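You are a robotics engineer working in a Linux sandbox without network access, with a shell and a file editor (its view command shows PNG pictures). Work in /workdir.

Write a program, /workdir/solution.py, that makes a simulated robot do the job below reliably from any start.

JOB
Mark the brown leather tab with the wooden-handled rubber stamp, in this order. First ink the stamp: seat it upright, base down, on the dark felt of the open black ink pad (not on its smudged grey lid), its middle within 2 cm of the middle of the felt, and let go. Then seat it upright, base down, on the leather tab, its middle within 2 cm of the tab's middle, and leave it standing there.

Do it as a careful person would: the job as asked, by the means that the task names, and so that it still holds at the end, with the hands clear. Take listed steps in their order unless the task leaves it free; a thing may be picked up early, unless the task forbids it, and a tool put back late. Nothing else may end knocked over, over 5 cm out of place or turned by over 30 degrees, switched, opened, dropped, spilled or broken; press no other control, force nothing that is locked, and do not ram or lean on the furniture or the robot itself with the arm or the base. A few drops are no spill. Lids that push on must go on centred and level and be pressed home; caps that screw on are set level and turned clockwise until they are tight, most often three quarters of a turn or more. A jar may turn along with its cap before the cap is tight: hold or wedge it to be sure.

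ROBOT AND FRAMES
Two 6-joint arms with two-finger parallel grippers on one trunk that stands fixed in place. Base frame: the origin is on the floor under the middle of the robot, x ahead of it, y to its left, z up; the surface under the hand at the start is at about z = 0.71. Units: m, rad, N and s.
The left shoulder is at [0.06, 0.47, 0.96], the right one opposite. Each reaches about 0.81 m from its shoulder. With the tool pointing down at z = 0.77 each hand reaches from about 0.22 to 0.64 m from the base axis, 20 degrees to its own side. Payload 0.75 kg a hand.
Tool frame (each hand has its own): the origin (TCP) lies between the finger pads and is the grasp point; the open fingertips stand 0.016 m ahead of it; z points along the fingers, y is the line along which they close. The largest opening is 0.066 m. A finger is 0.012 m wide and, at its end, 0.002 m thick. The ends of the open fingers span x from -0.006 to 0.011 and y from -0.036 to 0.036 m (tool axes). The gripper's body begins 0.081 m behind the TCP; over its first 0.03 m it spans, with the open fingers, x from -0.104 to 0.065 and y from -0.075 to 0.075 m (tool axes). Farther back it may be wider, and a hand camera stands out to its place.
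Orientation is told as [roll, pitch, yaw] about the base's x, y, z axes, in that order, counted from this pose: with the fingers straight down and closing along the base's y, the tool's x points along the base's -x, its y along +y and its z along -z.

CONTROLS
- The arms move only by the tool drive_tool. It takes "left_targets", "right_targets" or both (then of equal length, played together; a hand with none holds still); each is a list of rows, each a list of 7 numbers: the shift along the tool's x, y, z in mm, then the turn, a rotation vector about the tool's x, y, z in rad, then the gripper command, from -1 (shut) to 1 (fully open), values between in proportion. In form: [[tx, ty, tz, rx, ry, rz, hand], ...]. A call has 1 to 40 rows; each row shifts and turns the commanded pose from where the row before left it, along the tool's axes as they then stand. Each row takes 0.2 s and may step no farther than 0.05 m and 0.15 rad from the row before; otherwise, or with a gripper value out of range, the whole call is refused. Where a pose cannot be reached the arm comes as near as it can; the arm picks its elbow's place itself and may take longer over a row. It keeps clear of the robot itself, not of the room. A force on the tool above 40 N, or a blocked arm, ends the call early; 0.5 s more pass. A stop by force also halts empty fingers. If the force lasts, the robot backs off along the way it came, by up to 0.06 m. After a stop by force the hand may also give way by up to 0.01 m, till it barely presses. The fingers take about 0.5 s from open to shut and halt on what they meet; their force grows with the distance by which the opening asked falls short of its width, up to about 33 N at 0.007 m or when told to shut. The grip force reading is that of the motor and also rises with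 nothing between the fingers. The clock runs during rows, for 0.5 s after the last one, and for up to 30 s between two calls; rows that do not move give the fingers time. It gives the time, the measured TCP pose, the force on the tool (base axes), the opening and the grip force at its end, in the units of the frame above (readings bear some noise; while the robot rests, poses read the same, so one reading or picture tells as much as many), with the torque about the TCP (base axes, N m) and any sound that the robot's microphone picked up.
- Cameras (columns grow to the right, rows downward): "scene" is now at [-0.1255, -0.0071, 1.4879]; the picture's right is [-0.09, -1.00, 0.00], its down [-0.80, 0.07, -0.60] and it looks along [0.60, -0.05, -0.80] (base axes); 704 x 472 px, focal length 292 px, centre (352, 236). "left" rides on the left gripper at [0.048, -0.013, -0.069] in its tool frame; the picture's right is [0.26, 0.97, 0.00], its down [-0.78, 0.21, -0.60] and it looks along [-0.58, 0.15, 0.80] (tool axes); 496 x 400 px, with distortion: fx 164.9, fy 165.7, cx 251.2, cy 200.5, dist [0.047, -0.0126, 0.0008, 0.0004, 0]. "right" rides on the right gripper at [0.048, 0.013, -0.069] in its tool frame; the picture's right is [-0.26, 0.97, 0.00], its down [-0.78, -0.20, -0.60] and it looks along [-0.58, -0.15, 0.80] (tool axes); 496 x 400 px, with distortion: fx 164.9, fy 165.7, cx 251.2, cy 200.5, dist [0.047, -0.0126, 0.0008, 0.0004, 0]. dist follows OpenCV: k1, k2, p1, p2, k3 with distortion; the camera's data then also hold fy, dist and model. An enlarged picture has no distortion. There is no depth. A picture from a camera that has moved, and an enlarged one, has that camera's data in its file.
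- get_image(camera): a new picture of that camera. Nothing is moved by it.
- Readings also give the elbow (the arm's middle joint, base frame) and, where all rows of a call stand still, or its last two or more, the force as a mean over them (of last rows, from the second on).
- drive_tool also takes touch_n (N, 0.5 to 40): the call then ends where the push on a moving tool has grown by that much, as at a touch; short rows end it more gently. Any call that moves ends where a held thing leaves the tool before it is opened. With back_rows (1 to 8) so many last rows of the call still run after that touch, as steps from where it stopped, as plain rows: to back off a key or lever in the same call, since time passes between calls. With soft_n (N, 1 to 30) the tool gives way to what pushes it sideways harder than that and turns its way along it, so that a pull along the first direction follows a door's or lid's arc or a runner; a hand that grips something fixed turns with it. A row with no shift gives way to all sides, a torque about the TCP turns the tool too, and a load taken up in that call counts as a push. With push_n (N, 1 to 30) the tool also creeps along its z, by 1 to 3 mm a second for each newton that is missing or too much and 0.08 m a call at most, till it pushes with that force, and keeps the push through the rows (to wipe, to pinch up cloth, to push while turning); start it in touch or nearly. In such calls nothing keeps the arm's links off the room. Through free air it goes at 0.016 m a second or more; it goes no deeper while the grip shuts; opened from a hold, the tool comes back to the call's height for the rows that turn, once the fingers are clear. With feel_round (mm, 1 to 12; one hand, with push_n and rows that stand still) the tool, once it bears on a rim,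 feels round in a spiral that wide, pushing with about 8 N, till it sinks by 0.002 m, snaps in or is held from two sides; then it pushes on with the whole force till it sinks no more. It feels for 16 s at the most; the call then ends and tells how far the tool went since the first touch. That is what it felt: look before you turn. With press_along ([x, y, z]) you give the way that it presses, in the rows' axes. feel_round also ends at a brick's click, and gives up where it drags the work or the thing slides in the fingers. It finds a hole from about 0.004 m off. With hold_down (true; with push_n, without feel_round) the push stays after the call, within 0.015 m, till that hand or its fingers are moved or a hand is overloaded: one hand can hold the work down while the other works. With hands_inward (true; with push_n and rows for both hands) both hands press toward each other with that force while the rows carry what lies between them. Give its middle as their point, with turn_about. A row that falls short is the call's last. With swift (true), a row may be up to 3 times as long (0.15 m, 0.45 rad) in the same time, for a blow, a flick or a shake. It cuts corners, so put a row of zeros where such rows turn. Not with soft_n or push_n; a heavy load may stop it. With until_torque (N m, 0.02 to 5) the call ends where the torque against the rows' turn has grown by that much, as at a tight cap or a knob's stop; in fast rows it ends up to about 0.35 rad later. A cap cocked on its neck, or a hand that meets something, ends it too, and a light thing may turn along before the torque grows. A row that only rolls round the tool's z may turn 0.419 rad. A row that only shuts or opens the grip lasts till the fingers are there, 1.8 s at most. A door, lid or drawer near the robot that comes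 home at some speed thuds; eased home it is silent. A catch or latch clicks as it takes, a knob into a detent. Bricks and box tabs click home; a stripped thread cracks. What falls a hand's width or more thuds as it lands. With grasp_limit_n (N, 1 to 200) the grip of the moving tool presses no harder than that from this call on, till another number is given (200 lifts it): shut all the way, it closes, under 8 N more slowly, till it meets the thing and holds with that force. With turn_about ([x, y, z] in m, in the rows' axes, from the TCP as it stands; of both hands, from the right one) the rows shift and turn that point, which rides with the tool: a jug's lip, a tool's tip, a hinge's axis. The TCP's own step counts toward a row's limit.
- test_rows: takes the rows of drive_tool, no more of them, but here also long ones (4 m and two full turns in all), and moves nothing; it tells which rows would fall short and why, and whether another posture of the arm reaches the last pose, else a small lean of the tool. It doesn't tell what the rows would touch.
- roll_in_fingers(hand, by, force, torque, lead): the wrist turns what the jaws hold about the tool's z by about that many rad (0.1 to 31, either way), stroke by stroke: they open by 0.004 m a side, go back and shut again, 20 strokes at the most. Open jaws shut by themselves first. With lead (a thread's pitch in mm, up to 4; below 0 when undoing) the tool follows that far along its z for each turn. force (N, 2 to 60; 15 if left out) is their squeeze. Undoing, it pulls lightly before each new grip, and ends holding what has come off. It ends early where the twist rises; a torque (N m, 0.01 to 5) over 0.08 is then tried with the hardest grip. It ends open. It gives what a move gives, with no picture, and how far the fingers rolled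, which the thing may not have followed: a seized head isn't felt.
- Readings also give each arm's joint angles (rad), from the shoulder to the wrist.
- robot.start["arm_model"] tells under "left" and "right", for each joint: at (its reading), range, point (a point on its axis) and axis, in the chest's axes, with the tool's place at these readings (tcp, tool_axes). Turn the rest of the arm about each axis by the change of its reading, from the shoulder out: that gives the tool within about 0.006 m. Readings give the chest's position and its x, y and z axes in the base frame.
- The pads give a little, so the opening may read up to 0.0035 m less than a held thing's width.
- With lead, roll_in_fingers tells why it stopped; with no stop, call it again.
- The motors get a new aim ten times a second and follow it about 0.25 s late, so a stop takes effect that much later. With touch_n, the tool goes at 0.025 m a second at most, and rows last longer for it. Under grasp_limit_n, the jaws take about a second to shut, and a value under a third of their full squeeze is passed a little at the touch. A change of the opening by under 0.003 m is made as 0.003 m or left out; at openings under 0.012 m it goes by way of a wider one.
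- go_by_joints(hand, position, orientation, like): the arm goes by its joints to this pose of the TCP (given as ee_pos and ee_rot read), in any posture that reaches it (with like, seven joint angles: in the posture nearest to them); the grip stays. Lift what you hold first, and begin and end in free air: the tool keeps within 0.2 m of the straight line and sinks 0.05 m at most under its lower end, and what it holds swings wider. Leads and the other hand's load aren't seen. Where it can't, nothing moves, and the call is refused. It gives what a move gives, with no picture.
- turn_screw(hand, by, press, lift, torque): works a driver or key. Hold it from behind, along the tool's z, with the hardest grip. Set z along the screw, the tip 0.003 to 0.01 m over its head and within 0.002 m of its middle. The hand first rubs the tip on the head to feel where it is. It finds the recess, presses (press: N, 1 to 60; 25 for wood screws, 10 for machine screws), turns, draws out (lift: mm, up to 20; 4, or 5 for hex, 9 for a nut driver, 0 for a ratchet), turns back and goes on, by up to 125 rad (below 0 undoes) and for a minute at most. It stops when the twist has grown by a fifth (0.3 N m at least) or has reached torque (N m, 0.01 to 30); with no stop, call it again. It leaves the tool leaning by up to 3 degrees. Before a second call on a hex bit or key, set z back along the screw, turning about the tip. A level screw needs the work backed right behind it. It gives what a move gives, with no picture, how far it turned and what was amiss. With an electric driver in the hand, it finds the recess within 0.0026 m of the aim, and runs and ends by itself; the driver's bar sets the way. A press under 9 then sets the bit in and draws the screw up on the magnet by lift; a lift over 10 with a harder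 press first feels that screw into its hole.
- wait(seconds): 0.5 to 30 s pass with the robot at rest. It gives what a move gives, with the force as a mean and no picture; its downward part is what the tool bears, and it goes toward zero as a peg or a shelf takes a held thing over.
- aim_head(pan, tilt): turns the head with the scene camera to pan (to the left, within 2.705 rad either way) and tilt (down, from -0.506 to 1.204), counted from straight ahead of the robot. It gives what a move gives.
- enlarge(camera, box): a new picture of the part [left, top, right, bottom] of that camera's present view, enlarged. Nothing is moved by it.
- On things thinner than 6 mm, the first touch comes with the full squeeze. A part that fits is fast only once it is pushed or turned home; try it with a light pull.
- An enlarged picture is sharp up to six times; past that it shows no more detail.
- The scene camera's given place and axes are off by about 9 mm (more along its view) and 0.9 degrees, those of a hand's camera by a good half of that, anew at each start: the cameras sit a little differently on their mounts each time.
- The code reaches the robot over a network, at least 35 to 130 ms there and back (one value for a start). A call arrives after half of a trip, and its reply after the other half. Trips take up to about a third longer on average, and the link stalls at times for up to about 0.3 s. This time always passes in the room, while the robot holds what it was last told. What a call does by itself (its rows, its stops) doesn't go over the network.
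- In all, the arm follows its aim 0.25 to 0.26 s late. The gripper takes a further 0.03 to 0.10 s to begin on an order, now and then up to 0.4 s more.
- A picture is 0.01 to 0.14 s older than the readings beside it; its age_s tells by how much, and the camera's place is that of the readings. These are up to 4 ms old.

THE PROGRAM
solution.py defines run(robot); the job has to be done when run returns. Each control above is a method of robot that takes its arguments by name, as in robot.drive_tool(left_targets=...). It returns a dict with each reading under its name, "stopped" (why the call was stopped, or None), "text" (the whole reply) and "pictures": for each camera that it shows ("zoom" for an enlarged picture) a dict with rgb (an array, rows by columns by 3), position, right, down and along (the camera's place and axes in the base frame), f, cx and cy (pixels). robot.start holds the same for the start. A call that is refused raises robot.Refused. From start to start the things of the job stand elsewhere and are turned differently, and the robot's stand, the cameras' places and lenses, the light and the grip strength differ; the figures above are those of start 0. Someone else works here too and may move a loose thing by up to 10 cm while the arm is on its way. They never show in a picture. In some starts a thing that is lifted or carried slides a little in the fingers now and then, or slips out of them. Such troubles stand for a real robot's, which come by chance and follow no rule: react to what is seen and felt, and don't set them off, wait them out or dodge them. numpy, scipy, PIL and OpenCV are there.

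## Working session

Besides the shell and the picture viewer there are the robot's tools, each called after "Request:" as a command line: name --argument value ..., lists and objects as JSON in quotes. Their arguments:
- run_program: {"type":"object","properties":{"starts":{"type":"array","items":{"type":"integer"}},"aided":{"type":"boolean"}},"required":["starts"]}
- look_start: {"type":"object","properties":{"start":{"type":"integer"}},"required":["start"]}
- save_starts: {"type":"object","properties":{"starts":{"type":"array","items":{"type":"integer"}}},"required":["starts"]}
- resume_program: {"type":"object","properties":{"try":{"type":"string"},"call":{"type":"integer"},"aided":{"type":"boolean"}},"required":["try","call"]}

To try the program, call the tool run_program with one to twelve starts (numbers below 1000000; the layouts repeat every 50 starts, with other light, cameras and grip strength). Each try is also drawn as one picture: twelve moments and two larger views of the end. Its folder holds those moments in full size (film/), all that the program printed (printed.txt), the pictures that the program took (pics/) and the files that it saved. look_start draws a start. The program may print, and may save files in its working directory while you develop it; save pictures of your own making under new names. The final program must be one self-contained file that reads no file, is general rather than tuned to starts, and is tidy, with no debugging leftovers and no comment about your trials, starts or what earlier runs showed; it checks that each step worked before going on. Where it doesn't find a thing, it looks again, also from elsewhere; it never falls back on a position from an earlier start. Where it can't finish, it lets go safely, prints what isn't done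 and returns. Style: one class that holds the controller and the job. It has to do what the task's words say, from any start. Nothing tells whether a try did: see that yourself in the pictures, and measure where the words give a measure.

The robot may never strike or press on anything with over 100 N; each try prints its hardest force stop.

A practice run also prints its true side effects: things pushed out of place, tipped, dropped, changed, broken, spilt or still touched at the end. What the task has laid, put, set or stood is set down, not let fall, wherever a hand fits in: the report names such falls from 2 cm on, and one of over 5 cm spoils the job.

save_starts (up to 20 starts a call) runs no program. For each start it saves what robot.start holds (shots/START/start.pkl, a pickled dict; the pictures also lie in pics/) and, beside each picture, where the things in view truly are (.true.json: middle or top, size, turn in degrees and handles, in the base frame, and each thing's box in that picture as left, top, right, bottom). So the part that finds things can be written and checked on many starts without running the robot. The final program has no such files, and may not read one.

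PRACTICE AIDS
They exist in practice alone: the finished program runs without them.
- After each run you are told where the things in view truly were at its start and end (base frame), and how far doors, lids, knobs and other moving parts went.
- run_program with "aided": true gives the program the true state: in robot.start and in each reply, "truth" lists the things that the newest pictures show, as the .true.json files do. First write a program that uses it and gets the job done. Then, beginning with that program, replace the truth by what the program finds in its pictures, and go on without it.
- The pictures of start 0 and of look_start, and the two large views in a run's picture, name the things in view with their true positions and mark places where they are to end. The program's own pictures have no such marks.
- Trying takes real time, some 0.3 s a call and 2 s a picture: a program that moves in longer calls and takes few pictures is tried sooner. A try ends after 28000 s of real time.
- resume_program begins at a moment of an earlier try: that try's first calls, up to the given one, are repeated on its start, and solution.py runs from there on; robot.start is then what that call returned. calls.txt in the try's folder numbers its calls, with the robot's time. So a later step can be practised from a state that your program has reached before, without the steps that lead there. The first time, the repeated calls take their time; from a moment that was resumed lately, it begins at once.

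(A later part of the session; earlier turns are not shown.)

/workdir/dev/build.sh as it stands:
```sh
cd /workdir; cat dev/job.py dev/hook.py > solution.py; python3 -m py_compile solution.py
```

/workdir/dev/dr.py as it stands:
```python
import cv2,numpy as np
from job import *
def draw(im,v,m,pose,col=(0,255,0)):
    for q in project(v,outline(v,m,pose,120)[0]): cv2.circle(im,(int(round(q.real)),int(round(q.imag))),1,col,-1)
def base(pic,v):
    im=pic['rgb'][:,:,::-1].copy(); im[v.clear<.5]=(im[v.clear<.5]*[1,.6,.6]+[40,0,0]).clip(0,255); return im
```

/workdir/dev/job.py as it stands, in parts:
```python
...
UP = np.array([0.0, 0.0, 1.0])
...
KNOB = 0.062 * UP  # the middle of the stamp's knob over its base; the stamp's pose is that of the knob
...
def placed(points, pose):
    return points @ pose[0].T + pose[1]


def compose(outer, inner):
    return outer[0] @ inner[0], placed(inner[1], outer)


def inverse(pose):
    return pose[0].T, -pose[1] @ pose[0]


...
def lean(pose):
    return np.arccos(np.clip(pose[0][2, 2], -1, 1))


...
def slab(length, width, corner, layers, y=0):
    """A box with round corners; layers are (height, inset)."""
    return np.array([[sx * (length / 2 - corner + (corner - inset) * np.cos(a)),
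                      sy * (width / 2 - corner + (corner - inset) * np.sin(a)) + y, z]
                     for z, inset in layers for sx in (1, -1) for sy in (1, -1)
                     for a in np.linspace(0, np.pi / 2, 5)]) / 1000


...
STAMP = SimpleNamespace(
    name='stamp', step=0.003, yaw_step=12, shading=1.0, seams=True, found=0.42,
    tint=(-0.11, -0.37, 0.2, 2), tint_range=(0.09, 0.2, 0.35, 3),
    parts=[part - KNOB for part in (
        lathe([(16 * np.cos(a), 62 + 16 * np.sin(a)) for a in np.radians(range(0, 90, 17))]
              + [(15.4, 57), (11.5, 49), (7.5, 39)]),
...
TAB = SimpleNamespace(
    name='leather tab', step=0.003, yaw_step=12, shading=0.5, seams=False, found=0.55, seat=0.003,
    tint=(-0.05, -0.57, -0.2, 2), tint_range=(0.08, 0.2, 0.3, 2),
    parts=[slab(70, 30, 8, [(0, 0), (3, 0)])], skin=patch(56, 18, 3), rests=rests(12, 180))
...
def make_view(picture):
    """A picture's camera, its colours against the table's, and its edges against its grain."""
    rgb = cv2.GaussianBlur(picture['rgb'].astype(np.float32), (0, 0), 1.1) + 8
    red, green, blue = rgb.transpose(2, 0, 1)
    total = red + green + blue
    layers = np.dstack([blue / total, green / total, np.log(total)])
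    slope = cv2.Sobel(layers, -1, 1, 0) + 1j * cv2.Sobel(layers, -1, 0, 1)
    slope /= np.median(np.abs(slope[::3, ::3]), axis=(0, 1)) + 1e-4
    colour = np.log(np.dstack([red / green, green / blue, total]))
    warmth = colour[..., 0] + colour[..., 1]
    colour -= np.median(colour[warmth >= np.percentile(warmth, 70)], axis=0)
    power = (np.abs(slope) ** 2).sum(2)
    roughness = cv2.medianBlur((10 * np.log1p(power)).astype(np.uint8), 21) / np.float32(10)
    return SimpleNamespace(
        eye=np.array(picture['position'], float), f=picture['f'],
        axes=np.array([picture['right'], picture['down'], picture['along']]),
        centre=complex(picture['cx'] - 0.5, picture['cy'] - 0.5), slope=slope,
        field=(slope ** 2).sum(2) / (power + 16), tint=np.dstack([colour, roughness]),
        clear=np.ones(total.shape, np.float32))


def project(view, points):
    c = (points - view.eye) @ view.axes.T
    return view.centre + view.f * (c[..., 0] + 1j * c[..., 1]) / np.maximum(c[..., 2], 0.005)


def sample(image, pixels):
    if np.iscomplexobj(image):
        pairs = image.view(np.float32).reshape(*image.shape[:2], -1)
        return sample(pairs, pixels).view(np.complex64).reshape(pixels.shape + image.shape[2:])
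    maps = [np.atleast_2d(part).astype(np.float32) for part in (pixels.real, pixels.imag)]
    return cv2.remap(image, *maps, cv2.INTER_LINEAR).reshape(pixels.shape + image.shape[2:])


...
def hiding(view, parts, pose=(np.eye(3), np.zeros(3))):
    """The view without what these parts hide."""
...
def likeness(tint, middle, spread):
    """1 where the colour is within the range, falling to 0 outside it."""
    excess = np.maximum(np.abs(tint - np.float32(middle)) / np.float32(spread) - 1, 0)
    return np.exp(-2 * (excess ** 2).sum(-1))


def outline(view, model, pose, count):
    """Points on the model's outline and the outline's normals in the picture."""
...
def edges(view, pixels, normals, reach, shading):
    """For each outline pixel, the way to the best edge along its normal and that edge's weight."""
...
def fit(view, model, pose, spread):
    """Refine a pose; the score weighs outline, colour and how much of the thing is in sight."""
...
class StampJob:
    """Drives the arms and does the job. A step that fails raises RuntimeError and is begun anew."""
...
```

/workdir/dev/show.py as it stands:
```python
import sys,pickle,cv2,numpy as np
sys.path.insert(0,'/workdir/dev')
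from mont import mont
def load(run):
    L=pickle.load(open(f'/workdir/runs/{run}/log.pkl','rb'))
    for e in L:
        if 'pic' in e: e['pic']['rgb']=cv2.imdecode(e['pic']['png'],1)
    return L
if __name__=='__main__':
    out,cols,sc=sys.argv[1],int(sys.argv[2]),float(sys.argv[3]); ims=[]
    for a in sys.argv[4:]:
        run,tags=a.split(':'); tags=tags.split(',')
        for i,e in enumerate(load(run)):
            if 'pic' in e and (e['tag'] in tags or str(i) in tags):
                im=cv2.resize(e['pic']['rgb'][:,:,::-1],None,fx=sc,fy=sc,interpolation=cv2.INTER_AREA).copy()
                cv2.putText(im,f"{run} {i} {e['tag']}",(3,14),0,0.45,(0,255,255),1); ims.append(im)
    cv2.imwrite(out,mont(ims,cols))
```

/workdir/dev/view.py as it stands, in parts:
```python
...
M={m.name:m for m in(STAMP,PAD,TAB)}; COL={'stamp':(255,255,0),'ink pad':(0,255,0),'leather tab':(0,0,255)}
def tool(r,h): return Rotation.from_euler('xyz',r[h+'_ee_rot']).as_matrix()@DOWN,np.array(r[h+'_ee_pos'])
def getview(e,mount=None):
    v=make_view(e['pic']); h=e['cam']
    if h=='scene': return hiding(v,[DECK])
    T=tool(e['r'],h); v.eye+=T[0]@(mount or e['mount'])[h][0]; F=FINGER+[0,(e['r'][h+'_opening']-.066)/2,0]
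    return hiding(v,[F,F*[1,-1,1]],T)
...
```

Request:
run_program --starts '[1,6,7,8]' --aided true

```text
start 1: the program ran to its end; ended at 124 s after 85 calls; force stops 0; side effects: none; picture: runs/008_start1/film.png
truly, at the start (base frame, m): rubber stamp middle [0.356, 0.182, 0.749], turned -90.0 degrees; ink pad top [0.421, -0.088, 0.724], turned 152.0 degrees; middle of the leather tab top [0.269, -0.265, 0.713], turned -132.0 degrees; leather tab middle [0.269, -0.265, 0.712], turned 138.0 degrees; ink pad middle [0.404, -0.12, 0.718], turned 152.0 degrees; snap fastener middle [0.528, -0.151, 0.712], turned -56.0 degrees; snap fastener middle [0.539, -0.168, 0.712], turned -53.0 degrees; zip bag middle [0.546, -0.091, 0.711], its own corners [[0.508, -0.129, 0.711], [0.566, -0.141, 0.711], [0.584, -0.058, 0.711], [0.525, -0.046, 0.711]], 100% lying open; snap tray middle [0.582, 0.123, 0.734], turned -90.0 degrees
truly, at the end (base frame, m): rubber stamp middle [0.269, -0.272, 0.752], turned -42.0 degrees; ink pad top [0.421, -0.088, 0.724], turned 152.0 degrees; middle of the leather tab top [0.269, -0.265, 0.713], turned -132.0 degrees; zip bag middle [0.526, 0.423, 0.741], its own corners [[0.582, 0.434, 0.737], [0.532, 0.482, 0.746], [0.47, 0.414, 0.746], [0.524, 0.369, 0.746]], 100% lying open; zip bag middle [0.552, 0.426, 0.742], its own corners [[0.542, 0.364, 0.743], [0.605, 0.392, 0.744], [0.563, 0.486, 0.741], [0.501, 0.453, 0.751]], 100% lying open; zip bag middle [0.564, 0.36, 0.741], its own corners [[0.513, 0.407, 0.749], [0.507, 0.322, 0.732], [0.611, 0.313, 0.747], [0.618, 0.398, 0.739]], 100% lying open; zip bag middle [0.565, 0.475, 0.742], its own corners [[0.59, 0.414, 0.739], [0.63, 0.482, 0.74],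 [0.542, 0.533, 0.751], [0.505, 0.464, 0.751]], 100% lying open; zip bag middle [0.557, 0.504, 0.738], its own corners [[0.559, 0.442, 0.736], [0.615, 0.484, 0.738], [0.558, 0.56, 0.725], [0.503, 0.516, 0.724]], 97% lying open; leather tab middle [0.269, -0.265, 0.712], turned 138.0 degrees; zip bag middle [0.6, 0.445, 0.74], its own corners [[0.603, 0.378, 0.738], [0.665, 0.43, 0.74], [0.599, 0.509, 0.747], [0.539, 0.455, 0.741]], 100% lying open; zip bag middle [0.587, 0.324, 0.742], its own corners [[0.593, 0.386, 0.738], [0.532, 0.354, 0.746], [0.578, 0.264, 0.739], [0.64, 0.299, 0.745]], 100% lying open; bag wad middle [0.604, 0.386, 0.726], turned -93.0 degrees; bag wad middle [0.604, 0.464, 0.726], turned -87.0 degrees; zip bag middle [0.621, 0.501, 0.743], its own corners [[0.582, 0.542, 0.748], [0.569, 0.483, 0.743], [0.657, 0.462, 0.743], [0.67, 0.521, 0.738]], 100% lying open; zip bag middle [0.65, 0.439, 0.741], its own corners [[0.65, 0.502, 0.737], [0.591, 0.463, 0.744], [0.647, 0.38, 0.737], [0.706, 0.42, 0.748]], 100% lying open; zip bag middle [0.648, 0.367, 0.74], its own corners [[0.584, 0.391, 0.744], [0.598, 0.322, 0.743], [0.707, 0.343, 0.737], [0.692, 0.41, 0.752]], 100% lying open
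Done: the stamp is inked and stands on the tab.

start 6: the program ran to its end; ended at 107 s after 73 calls; force stops 0; side effects: none; picture: runs/008_start6/film.png
truly, at the start (base frame, m): rubber stamp middle [0.322, 0.117, 0.749], turned -90.0 degrees; ink pad top [0.253, -0.12, 0.724], turned -27.0 degrees; middle of the leather tab top [0.402, -0.178, 0.713], turned 50.0 degrees; leather tab middle [0.402, -0.178, 0.712], turned -40.0 degrees; snap tray middle [0.532, 0.123, 0.734], turned -90.0 degrees; snap fastener middle [0.489, -0.168, 0.712], turned -53.0 degrees; snap fastener middle [0.478, -0.151, 0.712], turned -56.0 degrees; snap fastener middle [0.511, -0.17, 0.712], turned -86.0 degrees; snap fastener middle [0.499, -0.151, 0.712], turned -85.0 degrees; zip bag middle [0.496, -0.091, 0.711], its own corners [[0.458, -0.129, 0.711], [0.516, -0.141, 0.711], [0.534, -0.058, 0.711], [0.475, -0.046, 0.711]], 100% lying open; snap fastener middle [0.543, -0.117, 0.712], turned -64.0 degrees; snap fastener middle [0.538, -0.099, 0.712], turned -44.0 degrees; ink pad middle [0.269, -0.088, 0.718], turned -27.0 degrees; shirt button middle [0.603, -0.146, 0.711], turned -82.0 degrees; shirt button middle [0.614, -0.139, 0.711], turned -7.0 degrees; zip bag middle [0.537, 0.324, 0.742], its own corners [[0.543, 0.386, 0.738], [0.482, 0.354, 0.746], [0.528, 0.264, 0.739], [0.59, 0.299, 0.745]], 100% lying open
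truly, at the end (base frame, m): rubber stamp middle [0.402, -0.176, 0.752], turned -40.0 degrees; ink pad top [0.253, -0.12, 0.724], turned -27.0 degrees; middle of the leather tab top [0.402, -0.178, 0.713], turned 50.0 degrees; zip bag middle [0.476, 0.423, 0.741], its own corners [[0.532, 0.434, 0.737], [0.482, 0.482, 0.746], [0.42, 0.415, 0.746], [0.474, 0.369, 0.746]], 100% lying open; zip bag middle [0.502, 0.426, 0.742], its own corners [[0.492, 0.364, 0.743], [0.555, 0.392, 0.744], [0.513, 0.486, 0.741], [0.451, 0.453, 0.751]], 100% lying open; zip bag middle [0.515, 0.475, 0.742], its own corners [[0.54, 0.414, 0.739], [0.58, 0.482, 0.74], [0.492, 0.533, 0.751], [0.455, 0.464, 0.751]], 100% lying open; zip bag middle [0.514, 0.36, 0.741], its own corners [[0.463, 0.407, 0.749], [0.457, 0.322, 0.732], [0.561, 0.313, 0.747], [0.568, 0.398, 0.739]], 100% lying open; zip bag middle [0.507, 0.504, 0.738], its own corners [[0.509, 0.442, 0.736], [0.565, 0.484, 0.738], [0.508, 0.56, 0.725], [0.453, 0.516, 0.724]], 97% lying open; zip bag middle [0.55, 0.445, 0.74], its own corners [[0.553, 0.378, 0.738], [0.615, 0.43, 0.74], [0.549, 0.509, 0.747], [0.489, 0.455, 0.741]], 100% lying open; zip bag middle [0.537, 0.324, 0.742], its own corners [[0.543, 0.386, 0.738], [0.482, 0.354, 0.746], [0.528, 0.264, 0.739], [0.59, 0.299, 0.745]], 100% lying open; bag wad middle [0.554, 0.464, 0.726], turned -87.0 degrees; bag wad middle [0.554, 0.386, 0.726], turned -93.0 degrees; zip bag middle [0.571, 0.501, 0.743], its own corners [[0.532, 0.542, 0.748], [0.519, 0.483, 0.743], [0.607, 0.462, 0.743], [0.62, 0.521, 0.738]], 100% lying open; zip bag middle [0.6, 0.439, 0.741], its own corners [[0.6, 0.502, 0.737], [0.541, 0.463, 0.744], [0.597, 0.38, 0.737], [0.656, 0.42, 0.748]],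 100% lying open; zip bag middle [0.598, 0.367, 0.74], its own corners [[0.534, 0.391, 0.744], [0.548, 0.322, 0.743], [0.657, 0.343, 0.737], [0.642, 0.41, 0.752]], 100% lying open; plastic basin middle [0.585, 0.424, 0.728], turned -90.0 degrees
Done: the stamp is inked and stands on the tab.

start 7: the program ran to its end; ended at 125 s after 86 calls; force stops 0; side effects: none; picture: runs/008_start7/film.png
truly, at the start (base frame, m): rubber stamp middle [0.45, 0.241, 0.749], turned -90.0 degrees; ink pad top [0.326, -0.023, 0.724], turned -65.0 degrees; middle of the leather tab top [0.522, -0.167, 0.713], turned 75.0 degrees; ink pad middle [0.359, -0.007, 0.718], turned -65.0 degrees; snap tray middle [0.632, 0.173, 0.734], turned -90.0 degrees; leather tab middle [0.522, -0.167, 0.712], turned -15.0 degrees; snap fastener middle [0.578, -0.101, 0.712], turned -56.0 degrees; snap fastener middle [0.589, -0.118, 0.712], turned -53.0 degrees; snap fastener middle [0.599, -0.101, 0.712], turned -85.0 degrees; zip bag middle [0.596, -0.041, 0.711], its own corners [[0.558, -0.079, 0.711], [0.616, -0.091, 0.711], [0.634, -0.008, 0.711], [0.575, 0.004, 0.711]], 100% lying open; snap fastener middle [0.611, -0.12, 0.712], turned -86.0 degrees; zip bag middle [0.637, 0.374, 0.742], its own corners [[0.643, 0.436, 0.738], [0.582, 0.404, 0.746], [0.628, 0.314, 0.739], [0.69, 0.349, 0.745]], 100% lying open; zip bag middle [0.614, 0.41, 0.741], its own corners [[0.563, 0.457, 0.749], [0.557, 0.372, 0.732], [0.661, 0.363, 0.747], [0.668, 0.447, 0.739]], 100% lying open; snap fastener middle [0.641, -0.016, 0.712], turned -18.0 degrees; snap fastener middle [0.638, -0.049, 0.712], turned -44.0 degrees; snap fastener middle [0.643, -0.067, 0.712], turned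 -64.0 degrees
truly, at the end (base frame, m): rubber stamp middle [0.523, -0.164, 0.752], turned -14.0 degrees; ink pad top [0.326, -0.023, 0.724], turned -65.0 degrees; middle of the leather tab top [0.522, -0.167, 0.713], turned 75.0 degrees; zip bag middle [0.576, 0.473, 0.741], its own corners [[0.632, 0.483, 0.737], [0.582, 0.532, 0.746], [0.52, 0.464, 0.746], [0.574, 0.419, 0.746]], 100% lying open; zip bag middle [0.602, 0.476, 0.742], its own corners [[0.592, 0.414, 0.743], [0.655, 0.442, 0.744], [0.613, 0.535, 0.741], [0.551, 0.503, 0.751]], 100% lying open; zip bag middle [0.614, 0.41, 0.741], its own corners [[0.563, 0.457, 0.749], [0.557, 0.372, 0.732], [0.661, 0.363, 0.747], [0.668, 0.447, 0.739]], 100% lying open; zip bag middle [0.615, 0.525, 0.742], its own corners [[0.64, 0.464, 0.739], [0.68, 0.532, 0.74], [0.592, 0.583, 0.751], [0.555, 0.514, 0.751]], 100% lying open; zip bag middle [0.637, 0.374, 0.742], its own corners [[0.643, 0.436, 0.738], [0.582, 0.404, 0.746], [0.628, 0.314, 0.739], [0.69, 0.349, 0.745]], 100% lying open; zip bag middle [0.607, 0.554, 0.738], its own corners [[0.609, 0.492, 0.736], [0.665, 0.534, 0.738], [0.608, 0.61, 0.725], [0.553, 0.566, 0.724]], 97% lying open; zip bag middle [0.65, 0.495, 0.74], its own corners [[0.653, 0.428, 0.738], [0.715, 0.48, 0.74], [0.649, 0.559, 0.747], [0.589, 0.505, 0.741]], 100% lying open; bag wad middle [0.654, 0.436, 0.726], turned -93.0 degrees; bag wad middle [0.654, 0.514, 0.726], turned -87.0 degrees; leather tab middle [0.522, -0.167, 0.712], turned -15.0 degrees; zip bag middle [0.672, 0.551, 0.743], its own corners [[0.632, 0.592, 0.748], [0.619, 0.533, 0.743], [0.707, 0.512, 0.743], [0.72, 0.571, 0.738]], 100% lying open; zip bag middle [0.698, 0.417, 0.74], its own corners [[0.634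, 0.441, 0.744], [0.648, 0.372, 0.743], [0.757, 0.393, 0.737], [0.742, 0.46, 0.752]], 100% lying open; zip bag middle [0.695, 0.375, 0.741], its own corners [[0.739, 0.413, 0.734], [0.67, 0.428, 0.739], [0.651, 0.34, 0.749], [0.721, 0.327, 0.753]], 100% lying open
Done: the stamp is inked and stands on the tab.

start 8: the program ran to its end; ended at 473 s after 339 calls; force stops 0; side effects: none; picture: runs/008_start8/film.png
truly, at the start (base frame, m): rubber stamp middle [0.513, 0.162, 0.749], turned -90.0 degrees; ink pad top [0.33, -0.013, 0.724], turned -121.0 degrees; middle of the leather tab top [0.4, -0.24, 0.713], turned -35.0 degrees; snap tray middle [0.632, 0.173, 0.734], turned -90.0 degrees; leather tab middle [0.4, -0.24, 0.712], turned -125.0 degrees; ink pad middle [0.361, -0.032, 0.718], turned -121.0 degrees; zip bag middle [0.637, 0.374, 0.742], its own corners [[0.643, 0.436, 0.738], [0.582, 0.404, 0.746], [0.628, 0.314, 0.739], [0.69, 0.349, 0.745]], 100% lying open; zip bag middle [0.614, 0.41, 0.741], its own corners [[0.563, 0.457, 0.749], [0.557, 0.372, 0.732], [0.661, 0.363, 0.747], [0.668, 0.447, 0.739]], 100% lying open; zip bag middle [0.596, -0.041, 0.711], its own corners [[0.558, -0.079, 0.711], [0.616, -0.091, 0.711], [0.634, -0.008, 0.711], [0.575, 0.004, 0.711]], 100% lying open; zip bag middle [0.695, 0.375, 0.741], its own corners [[0.739, 0.413, 0.734], [0.67, 0.428, 0.739], [0.651, 0.34, 0.749], [0.721, 0.327, 0.753]], 100% lying open; zip bag middle [0.576, 0.473, 0.741], its own corners [[0.632, 0.483, 0.737], [0.582, 0.532, 0.746], [0.52, 0.464, 0.746], [0.574, 0.419, 0.746]], 100% lying open; snap fastener middle [0.578, -0.101, 0.712], turned -56.0 degrees; snap fastener middle [0.589, -0.118, 0.712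], turned -53.0 degrees; zip bag middle [0.602, 0.476, 0.742], its own corners [[0.592, 0.414, 0.743], [0.655, 0.442, 0.744], [0.613, 0.535, 0.741], [0.551, 0.503, 0.751]], 100% lying open; snap fastener middle [0.599, -0.101, 0.712], turned -85.0 degrees; bag wad middle [0.654, 0.436, 0.726], turned -93.0 degrees
truly, at the end (base frame, m): rubber stamp middle [0.402, -0.238, 0.752], turned -125.0 degrees; ink pad top [0.33, -0.013, 0.724], turned -121.0 degrees; middle of the leather tab top [0.4, -0.24, 0.713], turned -35.0 degrees; leather tab middle [0.4, -0.24, 0.712], turned -125.0 degrees; zip bag middle [0.576, 0.473, 0.741], its own corners [[0.632, 0.483, 0.737], [0.582, 0.532, 0.746], [0.52, 0.464, 0.746], [0.574, 0.419, 0.746]], 100% lying open; zip bag middle [0.602, 0.476, 0.742], its own corners [[0.592, 0.414, 0.743], [0.655, 0.442, 0.744], [0.613, 0.535, 0.741], [0.551, 0.503, 0.751]], 100% lying open; zip bag middle [0.614, 0.41, 0.741], its own corners [[0.563, 0.457, 0.749], [0.557, 0.372, 0.732], [0.661, 0.363, 0.747], [0.668, 0.447, 0.739]], 100% lying open; zip bag middle [0.615, 0.525, 0.742], its own corners [[0.64, 0.464, 0.739], [0.68, 0.532, 0.74], [0.592, 0.583, 0.751], [0.555, 0.514, 0.751]], 100% lying open; zip bag middle [0.637, 0.374, 0.742], its own corners [[0.643, 0.436, 0.738], [0.582, 0.404, 0.746], [0.628, 0.314, 0.739], [0.69, 0.349, 0.745]], 100% lying open; zip bag middle [0.607, 0.554, 0.738], its own corners [[0.609, 0.492, 0.736], [0.665, 0.534, 0.738], [0.608, 0.61, 0.725], [0.553, 0.566, 0.724]], 97% lying open; zip bag middle [0.65, 0.495, 0.74], its own corners [[0.653, 0.428, 0.738], [0.715, 0.48, 0.74], [0.649, 0.559, 0.747], [0.589, 0.505, 0.741]], 100% lying open; bag wad middle [0.654, 0.436, 0.726], turned -93.0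 degrees; bag wad middle [0.654, 0.514, 0.726], turned -87.0 degrees; zip bag middle [0.672, 0.551, 0.743], its own corners [[0.632, 0.592, 0.748], [0.619, 0.533, 0.743], [0.707, 0.512, 0.743], [0.72, 0.571, 0.738]], 100% lying open; zip bag middle [0.698, 0.417, 0.74], its own corners [[0.634, 0.441, 0.744], [0.648, 0.372, 0.743], [0.757, 0.393, 0.737], [0.742, 0.46, 0.752]], 100% lying open; zip bag middle [0.695, 0.375, 0.741], its own corners [[0.739, 0.413, 0.734], [0.67, 0.428, 0.739], [0.651, 0.34, 0.749], [0.721, 0.327, 0.753]], 100% lying open
Starting the step again: the ink pad is no longer where it was seen.
Starting the step again: the ink pad is no longer where it was seen.
Starting the step again: the ink pad is no longer where it was seen.
Starting the step again: the ink pad is no longer where it was seen.
Starting the step again: the ink pad is no longer where it was seen.
Starting the step again: the ink pad is no longer where it was seen.
Done: the stamp is inked and stands on the tab.
```

```bash
cd /workdir; grep -hE "RESULT|TRUE MOVE|STOP|plan" runs/008_start{1,6,7}/trace.txt | cut -c1-110 | uniq; echo; grep -E "held|RESULT" runs/008_start1/trace.txt | cut -c1-150; echo;  head -40 runs/008_start8/trace.txt | cut -c1-150; OMP_NUM_THREADS=1 python3 dev/view.py 4 0.7 008_start8:2-9
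```

```text
plan ('left', -120, 24) 9.6 direct True 0.1s t 8.4
plan ('left', -120, 24) 6.7 direct True 0.1s t 29.6
RESULT ink pad True TRUE off [1. 0.] yaw 1 tilt 0 t 69.2 mount {'l': (array([-0.3, -2.7, -1.2]), 0.84), 'r': (
plan ('right', 75, 0) 4.9 direct True 0.4s t 69.2
plan ('right', 75, 0) 4.4 direct True 0.2s t 88.0
RESULT leather tab True TRUE off [ 0. -7.] yaw 0 tilt 0 t 123.3 mount {'l': (array([-0.3, -2.7, -1.2]), 0.84),
plan ('right', 75, 24) 6.9 direct True 0.1s t 7.3
plan ('right', 75, 24) 5.5 direct True 0.1s t 29.8
RESULT ink pad True TRUE off [0. 2.] yaw 1 tilt 0 t 63.6 mount {'l': (array([0., 0., 0.]), 0.0), 'r': (array([
plan ('right', 60, 0) 4.9 direct True 0.2s t 63.6
plan ('right', 60, 0) 1.8 direct True 0.1s t 81.5
RESULT leather tab True TRUE off [0. 2.] yaw 0 tilt 0 t 106.6 mount {'l': (array([0., 0., 0.]), 0.0), 'r': (ar
plan ('left', -60, 8) 1.7 direct True 0.2s t 7.9
plan ('left', -60, 8) -0.3 direct True 0.2s t 26.2
RESULT ink pad True TRUE off [ 2. -6.] yaw 0 tilt 0 t 71.4 mount {'l': (array([5.1, 4.8, 0.5]), 0.85), 'r': (a
plan ('right', 75, 0) 5.0 direct True 0.2s t 71.4
plan ('right', 75, 0) 1.5 direct True 0.2s t 90.1
RESULT leather tab True TRUE off [1. 3.] yaw 1 tilt 0 t 124.9 mount {'l': (array([5.1, 4.8, 0.5]), 0.85), 'r':

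    pic 5 held 0.44 v0.8 [ -1.    0.  -11.7] open 0.025 32.9 foot 0.746 0.75 err [-3. -2. -3.] yaw -6 lean 4/1 Fz -11.0
    pic 6 held 0.56 v0.8 [ -0.7  -0.6 -11.3] open 0.025 33.2 foot 0.747 0.744 err [-7. -9.  3.] yaw -4 lean 2/2 Fz 2.4
    pic 7 held 0.65 v0.8 [ -0.7  -0.6 -11.3] open 0.025 33.2 foot 0.741 0.738 err [-7. -9.  3.] yaw -3 lean 3/2 Fz 2.3
    pic 8 held 0.62 v0.8 [ -0.7  -0.6 -11.3] open 0.025 32.9 foot 0.727 0.724 err [ -7. -10.   4.] yaw -4 lean 4/2 Fz 9.8
RESULT ink pad True TRUE off [1. 0.] yaw 1 tilt 0 t 69.2 mount {'l': (array([-0.3, -2.7, -1.2]), 0.84), 'r': (array([0., 0., 0.]), 0.0)}
    pic 16 held 0.72 v0.7 [ 2.1  0.  -9.3] open 0.0255 33.0 foot 0.744 0.746 err [ 1. -1. -1.] yaw 5 lean 5/1 Fz -9.2
    pic 17 held 0.65 v0.7 [ 2.1  0.  -9.3] open 0.0255 33.5 foot 0.752 0.753 err [ 0. -1. -2.] yaw 6 lean 0/3 Fz -5.9
    pic 18 held 0.63 v0.7 [ 2.1  0.  -9.3] open 0.0255 33.1 foot 0.744 0.745 err [ 0. -2. -1.] yaw 7 lean 1/2 Fz -6.2
    pic 19 held 0.72 v0.7 [ 2.8  0.3 -9.7] open 0.0255 32.2 foot 0.712 0.713 err [-2. -1. -0.] yaw 6 lean 3/0 Fz 11.7
RESULT leather tab True TRUE off [ 0. -7.] yaw 0 tilt 0 t 123.3 mount {'l': (array([-0.3, -2.7, -1.2]), 0.84), 'r': (array([-1.1,  3.5, -1.2]), 0.88)}

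    pic 0 ink pad 60 0.64 v0.7 [319. -41. 708.] err [-11. -28.  -2.] yaw -0 lean 0/None 1.4s
    pic 1 ink pad 60 0.75 v1.0 [321. -40. 705.] err [ -9. -27.  -5.] yaw 0 lean 1/None 1.1s
    pic 0 stamp 75 0.62 v1.0 [493. 130. 771.] err [-20. -32.  -0.] yaw -1 lean 0/0 10.2s
    pic 1 leather tab 15 0.61 v1.0 [ 391. -264.  707.] err [ -9. -24.  -2.] yaw 2 lean 0/0 1.2s
plan ('left', -30, 8) 1.4 direct True 0.4s t 6.6
  move pick_up l 3 calls, off [ 2.3 -1.7  1.3] call 11
    pic 2 stamp 9 0.75 v1.0 [517. 165. 774.] err [4. 3. 3.] yaw -5 lean 5/0 0.1s
plan ('left', -30, 8) 0.3 direct True 0.2s t 25.9
  move pick_up l 1 calls, off [-1.2  1.2 -7.3] call 13
    pic 3 stamp 9 0.78 v1.0 [512. 167. 770.] err [-1.  5. -1.] yaw -5 lean 6/0 0.1s
plan ('left', -30, 8) -0.1 direct True 0.2s t 27.7
  move pick_up l 2 calls, off [2.4 1.5 1.1] call 16
    pic 4 stamp 9 0.78 v1.0 [510. 163. 769.] err [-3.  1. -2.] yaw -5 lean 6/0 0.2s
  move pick_up l 1 calls, off [-0.6 -1.9 -0. ] call 18
    pic 5 stamp 9 0.61 v1.0 [510. 159. 769.] err [-3. -3. -2.] yaw -6 lean 5/0 0.2s
  move pick_up l 2 calls, off [ 0.   1.1 -0.4] call 22
    pic 6 held 0.52 v0.7 [ 0.2  0.  -9.6] open 0.0252 32.6 foot 0.748 0.751 err [-2. -3. -2.] yaw -5 lean 6/0 Fz -5.9
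  move bring_over l 5 calls, off [-0.5 -0.2 -0.8] call 28
    pic 7 held 0.55 v0.7 [ 0.2  0.  -9.6] open 0.0252 33.4 foot 0.742 0.745 err [-2.  1. -5.] yaw -5 lean 1/6 Fz 2.0
    pic 7 ink pad 9 0.44 v0.3 [339. -10. 719.] err [9. 3. 9.] yaw -5 lean 3/None 0.1s
    pic 7 ink pad 183 0.46 v0.3 [401. -54. 712.] err [ 71. -41.   2.] yaw -5 lean 2/None 1.2s
  move put_back l 6 calls, off [-0.7 -1.2  0.2] call 35
  move set_down l 1 calls, off [-0.1  1.9 -1.4] call 36
    pic 8 held 0.58 v0.7 [ 0.2  0.  -9.6] open 0.0252 33.1 foot 0.706 0.71 err [-2. -4. -3.] yaw -6 lean 5/0 Fz 9.4
  move set_down l 1 calls, off [-1.5 -1.4 -4.5] call 41
    pic 9 ink pad 60 0.65 v0.7 [319. -41. 708.] err [-11. -28.  -2.] yaw -0 lean 0/None 1.2s
    pic 10 ink pad 60 0.77 v1.0 [321. -40. 705.] err [ -9. -27.  -5.] yaw 0 lean 1/None 1.0s
    pic 9 stamp 75 0.61 v1.0 [494. 131. 770.] err [-20. -32.  -1.] yaw 0 lean 0/0 10.3s
    pic 10 leather tab 15 0.62 v1.0 [ 391. -264.  707.] err [ -9. -24.  -2.] yaw 0 lean 1/0 0.8s
plan ('left', -30, 8) 1.4 direct True 0.2s t 66.1
  move pick_up l 3 calls, off [ 1.2 -0.6 -0.4] call 50
    pic 11 stamp 9 0.75 v1.0 [518. 165. 774.] err [4. 2. 3.] yaw -5 lean 5/0 0.1s
plan ('left', -30, 8) 0.3 direct True 0.2s t 83.5
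  move pick_up l 1 calls, off [-2.2  1.9 -5.5] call 52
    pic 12 stamp 9 0.79 v1.0 [513. 168. 770.] err [-1.  5. -1.] yaw -5 lean 6/0 0.1s
plan ('left', -30, 8) 0.0 direct True 0.2s t 85.2
  move pick_up l 2 calls, off [ 1.1 -1.4  0.8] call 55
    pic 13 stamp 9 0.78 v1.0 [511. 164. 769.] err [-3.  1. -2.] yaw -6 lean 5/0 0.1s
  move pick_up l 1 calls, off [-0.5  0.2  0.2] call 57
    pic 14 stamp 9 0.62 v1.0 [510. 160. 769.] err [-4. -3. -2.] yaw -6 lean 5/0 0.1s
```

View /workdir/dev/m1.png

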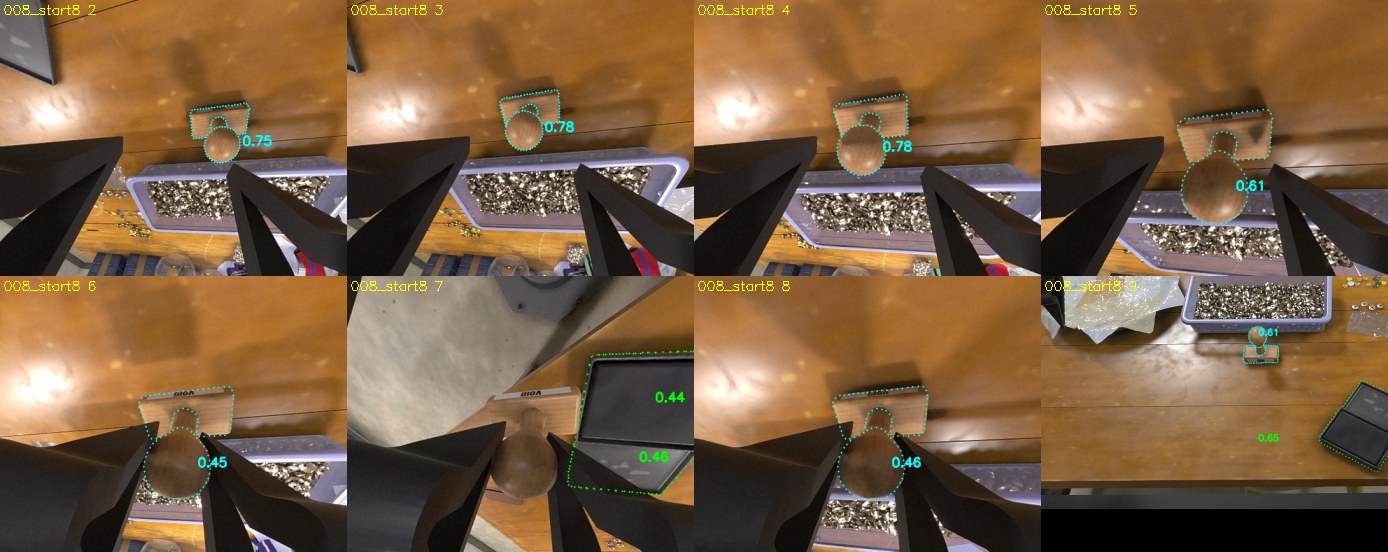

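```bash
cd /workdir; cat > dev/stats.py <<'E'
import sys; sys.path.insert(0,'dev')
from view import *
np.set_printoptions(precision=2,suppress=True,linewidth=200)
KEY={'stamp':('rubber stamp','handles'),'ink pad':('ink pad','top'),'leather tab':('leather tab','centre')}
for run in sys.argv[1:]:
    L=load(run); seen=set()
    for i,e in enumerate(L[:26]):
        for n,pose,s in e['fits']:
            t=[t for t in e['truth'] if t['name']==KEY[n][0] and KEY[n][1] in t]
            if not t or np.linalg.norm((pose[1]-np.ravel(t[0][KEY[n][1]]))[:2])>.045 or s<.4 or e['load']and n=='stamp': continue
            k=(n,e['cam']); 
            if k in seen and s>.62: continue
            seen.add(k); v=getview(e); m=M[n]
            if e['load']: v=hiding(v,STAMP.parts,compose(tool(e['r'],e['cam']),e['load']['pose']))
            f=fit(v,m,pose,StampJob.HAND_SPREAD); px=project(v,placed(m.skin,f.pose)); T=sample(v.tint,px)[sample(v.clear,px)>.99]
            print(run[4:],i,e['cam'][0],n[:5],'s%.2f m%.2f v%.1f'%(f.score,f.match,f.visible),np.median(T,0),'col %.2f'%likeness(T,m.tint,m.tint_range).mean())
E
OMP_NUM_THREADS=1 python3 dev/stats.py 008_start{1,6,7,8} | sort -k4,4 -s
```

```text
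start1 1 s ink p s0.86 m0.86 v1.0 [-0.38 -0.88 -0.38  1.69] col 0.99
start1 6 l ink p s0.79 m0.79 v0.8 [-0.38 -0.8   0.04  1.02] col 0.97
start6 1 s ink p s0.78 m0.86 v0.6 [-0.37 -0.89 -0.45  2.08] col 1.00
start6 6 r ink p s0.88 m0.88 v0.8 [-0.37 -0.82 -0.2   1.62] col 1.00
start7 0 s ink p s0.89 m0.89 v1.0 [-0.35 -0.71 -0.36  1.49] col 1.00
start7 7 l ink p s0.73 m0.73 v0.8 [-0.33 -0.58 -0.28  1.5 ] col 0.99
start8 0 s ink p s0.85 m0.85 v0.7 [-0.35 -0.7  -0.55  1.72] col 1.00
start8 7 l ink p s0.46 m0.83 v0.3 [-0.26 -0.38 -0.17  1.5 ] col 0.66
start8 17 l ink p s0.44 m0.77 v0.3 [-0.26 -0.39 -0.06  1.54] col 0.68
start1 1 s leath s0.95 m0.95 v0.9 [-0.06 -0.69 -0.18  0.84] col 1.00
start1 17 r leath s0.79 m0.92 v0.6 [-0.05 -0.61 -0.23  0.8 ] col 1.00
start6 1 s leath s0.90 m0.90 v1.0 [-0.04 -0.68 -0.22  1.37] col 1.00
start6 16 r leath s0.90 m0.90 v1.0 [-0.06 -0.67 -0.13  1.05] col 1.00
start7 1 s leath s0.95 m0.95 v1.0 [-0.05 -0.62 -0.19  0.94] col 1.00
start7 17 r leath s0.93 m0.93 v0.9 [-0.05 -0.64 -0.28  0.87] col 1.00
start8 1 s leath s0.90 m0.90 v1.0 [-0.05 -0.64 -0.19  1.28] col 1.00
start8 10 s leath s0.91 m0.91 v1.0 [-0.05 -0.64 -0.19  1.3 ] col 1.00
start8 20 s leath s0.91 m0.91 v1.0 [-0.05 -0.65 -0.19  1.27] col 1.00
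start1 0 s stamp s0.73 m0.73 v1.0 [-0.12 -0.41  0.35  2.73] col 0.96
start1 2 l stamp s0.62 m0.62 v1.0 [-0.1  -0.43  0.14  1.9 ] col 1.00
start1 3 l stamp s0.56 m0.56 v1.0 [-0.1  -0.46  0.16  1.83] col 1.00
start1 4 l stamp s0.47 m0.47 v1.0 [-0.1  -0.47 -0.01  1.75] col 0.82
start1 4 l stamp s0.47 m0.47 v1.0 [-0.1  -0.47 -0.01  1.75] col 0.82
start1 12 r stamp s0.72 m0.72 v1.0 [-0.11 -0.38  0.3   1.35] col 1.00
start6 0 s stamp s0.62 m0.62 v1.0 [-0.12 -0.38  0.33  2.12] col 0.96
start6 2 r stamp s0.69 m0.69 v1.0 [-0.11 -0.41  0.37  2.  ] col 1.00
start6 4 r stamp s0.54 m0.54 v1.0 [-0.09 -0.38  0.18  1.78] col 0.99
start7 0 s stamp s0.77 m0.77 v1.0 [-0.11 -0.37  0.25  2.9 ] col 0.93
start7 2 l stamp s0.65 m0.65 v1.0 [-0.11 -0.41  0.12  1.8 ] col 0.97
start7 4 l stamp s0.52 m0.69 v1.0 [-0.1  -0.38 -0.36  1.88] col 0.53
start7 4 l stamp s0.58 m0.69 v1.0 [-0.11 -0.4  -0.31  1.9 ] col 0.59
start7 5 l stamp s0.61 m0.69 v1.0 [-0.11 -0.4  -0.33  1.95] col 0.62
start7 13 r stamp s0.77 m0.77 v1.0 [-0.12 -0.4   0.27  1.42] col 1.00
start8 0 s stamp s0.69 m0.69 v1.0 [-0.12 -0.35  0.28  2.74] col 0.98
start8 2 l stamp s0.75 m0.75 v1.0 [-0.11 -0.39  0.19  1.8 ] col 0.93
start8 5 l stamp s0.60 m0.60 v1.0 [-0.1  -0.31 -0.05  1.97] col 0.84
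start8 9 s stamp s0.67 m0.67 v1.0 [-0.12 -0.36  0.28  2.82] col 0.99
start8 14 l stamp s0.62 m0.62 v1.0 [-0.1  -0.32  0.01  1.93] col 0.87
start8 15 l stamp s0.61 m0.61 v1.0 [-0.1  -0.31 -0.05  1.99] col 0.86
start8 25 l stamp s0.59 m0.59 v1.0 [-0.1  -0.33 -0.    2.05] col 0.87
```

```bash
cd /workdir; python3 - <<'E'
s=open('dev/job.py').read()
a="colour -= np.median(colour[warmth >= np.percentile(warmth, 70)], axis=0)"
assert a in s
s=s.replace(a,"colour -= np.median(colour[warmth > np.percentile(warmth, 96) - 0.25], axis=0)")
open('dev/job.py','w').write(s)
E
cat > dev/t.py <<'E'
import sys; sys.path.insert(0,'dev')
from view import *
np.set_printoptions(precision=2,suppress=True,linewidth=200)
KEY={'stamp':('rubber stamp','handles'),'ink pad':('ink pad','top'),'leather tab':('leather tab','centre')}
D={'stamp':[],'leather tab':[]}
for run in ['008_start%d'%i for i in(1,6,7,8)]:
    L=load(run)
    for i,e in enumerate(L[:22]):
        for n,pose,s in e['fits'][:3]:
            t=[t for t in e['truth'] if t['name']==KEY[n][0] and KEY[n][1] in t]
            if n not in D or not t or np.linalg.norm((pose[1]-np.ravel(t[0][KEY[n][1]]))[:2])>.045 or s<.4: continue
            v=getview(e)
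            if e['load'] and n!='stamp': v=hiding(v,STAMP.parts,compose(tool(e['r'],e['cam']),e['load']['pose']))
            D[n].append((v,pose,e['cam'],bool(e['load'])))
print({k:len(v) for k,v in D.items()})
for Lg,W,c,lay in((70,30,8,(0,3)),(70,30,8,(2.9,3)),(70,30,8,(1.5,3)),(69.5,29.5,8,(1.5,3)),(70,30,7,(2,3)),(70,30,9,(2,3))):
    TAB.parts=[slab(Lg,W,c,[(z,0) for z in lay])]
    r=np.array([(lambda f:(f.match,f.pose[1][2]*1000,np.degrees(lean(f.pose))))(fit(v,TAB,(p[0],p[1]*[1,1,0]+UP*.71) if cam=='scene' else p,StampJob.SCENE_SPREAD if cam=='scene' else StampJob.HAND_SPREAD)) for v,p,cam,_ in D['leather tab']])
    sc=np.array([c=='scene' for _,_,c,_ in D['leather tab']]); print(Lg,W,c,lay,r[sc].mean(0),r[sc].min(0)[0],r[~sc].mean(0))
rows=[]
for v,p,cam,held in D['stamp']:
    P,n=outline(v,STAMP,p,160); px=project(v,P); o,w=edges(v,px,n,1.5,1.); vis=sample(v.clear,px)>.99; Q=placed(P,inverse(p))+KNOB
    rows.append(np.c_[Q[:,2]*1000,np.hypot(Q[:,0],Q[:,1])*1000,w*np.exp(-.5*(o/1.2)**2),o*np.linalg.norm(P-v.eye,axis=1)/v.f*1000,w,np.full(len(P),cam=='scene')][vis])
R=np.vstack(rows)
for nm,k in(('block low',(R[:,0]<8)),('block mid',(R[:,0]>=8)&(R[:,0]<15)),('block top',(R[:,0]>=15)&(R[:,0]<19)&(R[:,1]>10)),('collar',(R[:,0]<22)&(R[:,1]<10)),('neck',(R[:,0]>=22)&(R[:,0]<38.9)),('pear low',(R[:,0]>=38.9)&(R[:,0]<42)),('pear',(R[:,0]>=42)&(R[:,0]<52)),('knob low',(R[:,0]>=52)&(R[:,0]<62)),('knob top',R[:,0]>=62)):
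    print(nm.ljust(10),*['| share %.2f match %.2f w %.2f off %+.2f'%(m.sum()/(R[:,5]==c).sum(),R[m,2].mean(),R[m,4].mean(),np.average(R[m,3],weights=R[m,4])) for c in(1,0) for m in [k&(R[:,5]==c)] if m.any()])
E
OMP_NUM_THREADS=1 python3 dev/t.py
```

```text
{'stamp': 77, 'leather tab': 12}
70 30 8 (0, 3) [  0.82 708.35   0.63] 0.6350811492018704 [  0.92 711.16   2.31]
70 30 8 (2.9, 3) [  0.84 710.09   0.49] 0.764143493835467 [  0.92 711.19   2.13]
70 30 8 (1.5, 3) [  0.85 709.11   0.58] 0.7350575415642415 [  0.92 711.19   2.21]
69.5 29.5 8 (1.5, 3) [  0.87 710.11   0.55] 0.8386803130825919 [  0.91 712.99   2.2 ]
70 30 7 (2, 3) [  0.83 709.17   0.54] 0.7036164926018339 [  0.9  710.69   1.99]
70 30 9 (2, 3) [  0.86 709.76   0.57] 0.8008517098378948 [  0.88 711.76   2.18]
block low  | share 0.27 match 0.80 w 0.91 off -0.13 | share 0.26 match 0.69 w 0.86 off -0.06
block mid  | share 0.07 match 0.69 w 0.90 off -0.25 | share 0.08 match 0.66 w 0.84 off +0.06
block top  | share 0.14 match 0.67 w 0.87 off -0.48 | share 0.14 match 0.69 w 0.86 off +0.03
collar     | share 0.10 match 0.79 w 0.87 off -0.11 | share 0.10 match 0.44 w 0.59 off +0.12
neck       | share 0.04 match 0.48 w 0.87 off -1.14 | share 0.04 match 0.33 w 0.68 off -0.64
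pear low   | share 0.06 match 0.23 w 0.37 off +0.50 | share 0.05 match 0.23 w 0.39 off +0.22
pear       | share 0.04 match 0.78 w 0.82 off +0.04 | share 0.03 match 0.55 w 0.70 off +0.09
knob low   | share 0.08 match 0.73 w 0.78 off +0.00 | share 0.08 match 0.55 w 0.64 off -0.00
knob top   | share 0.19 match 0.75 w 0.87 off +0.26 | share 0.23 match 0.61 w 0.80 off +0.01
```

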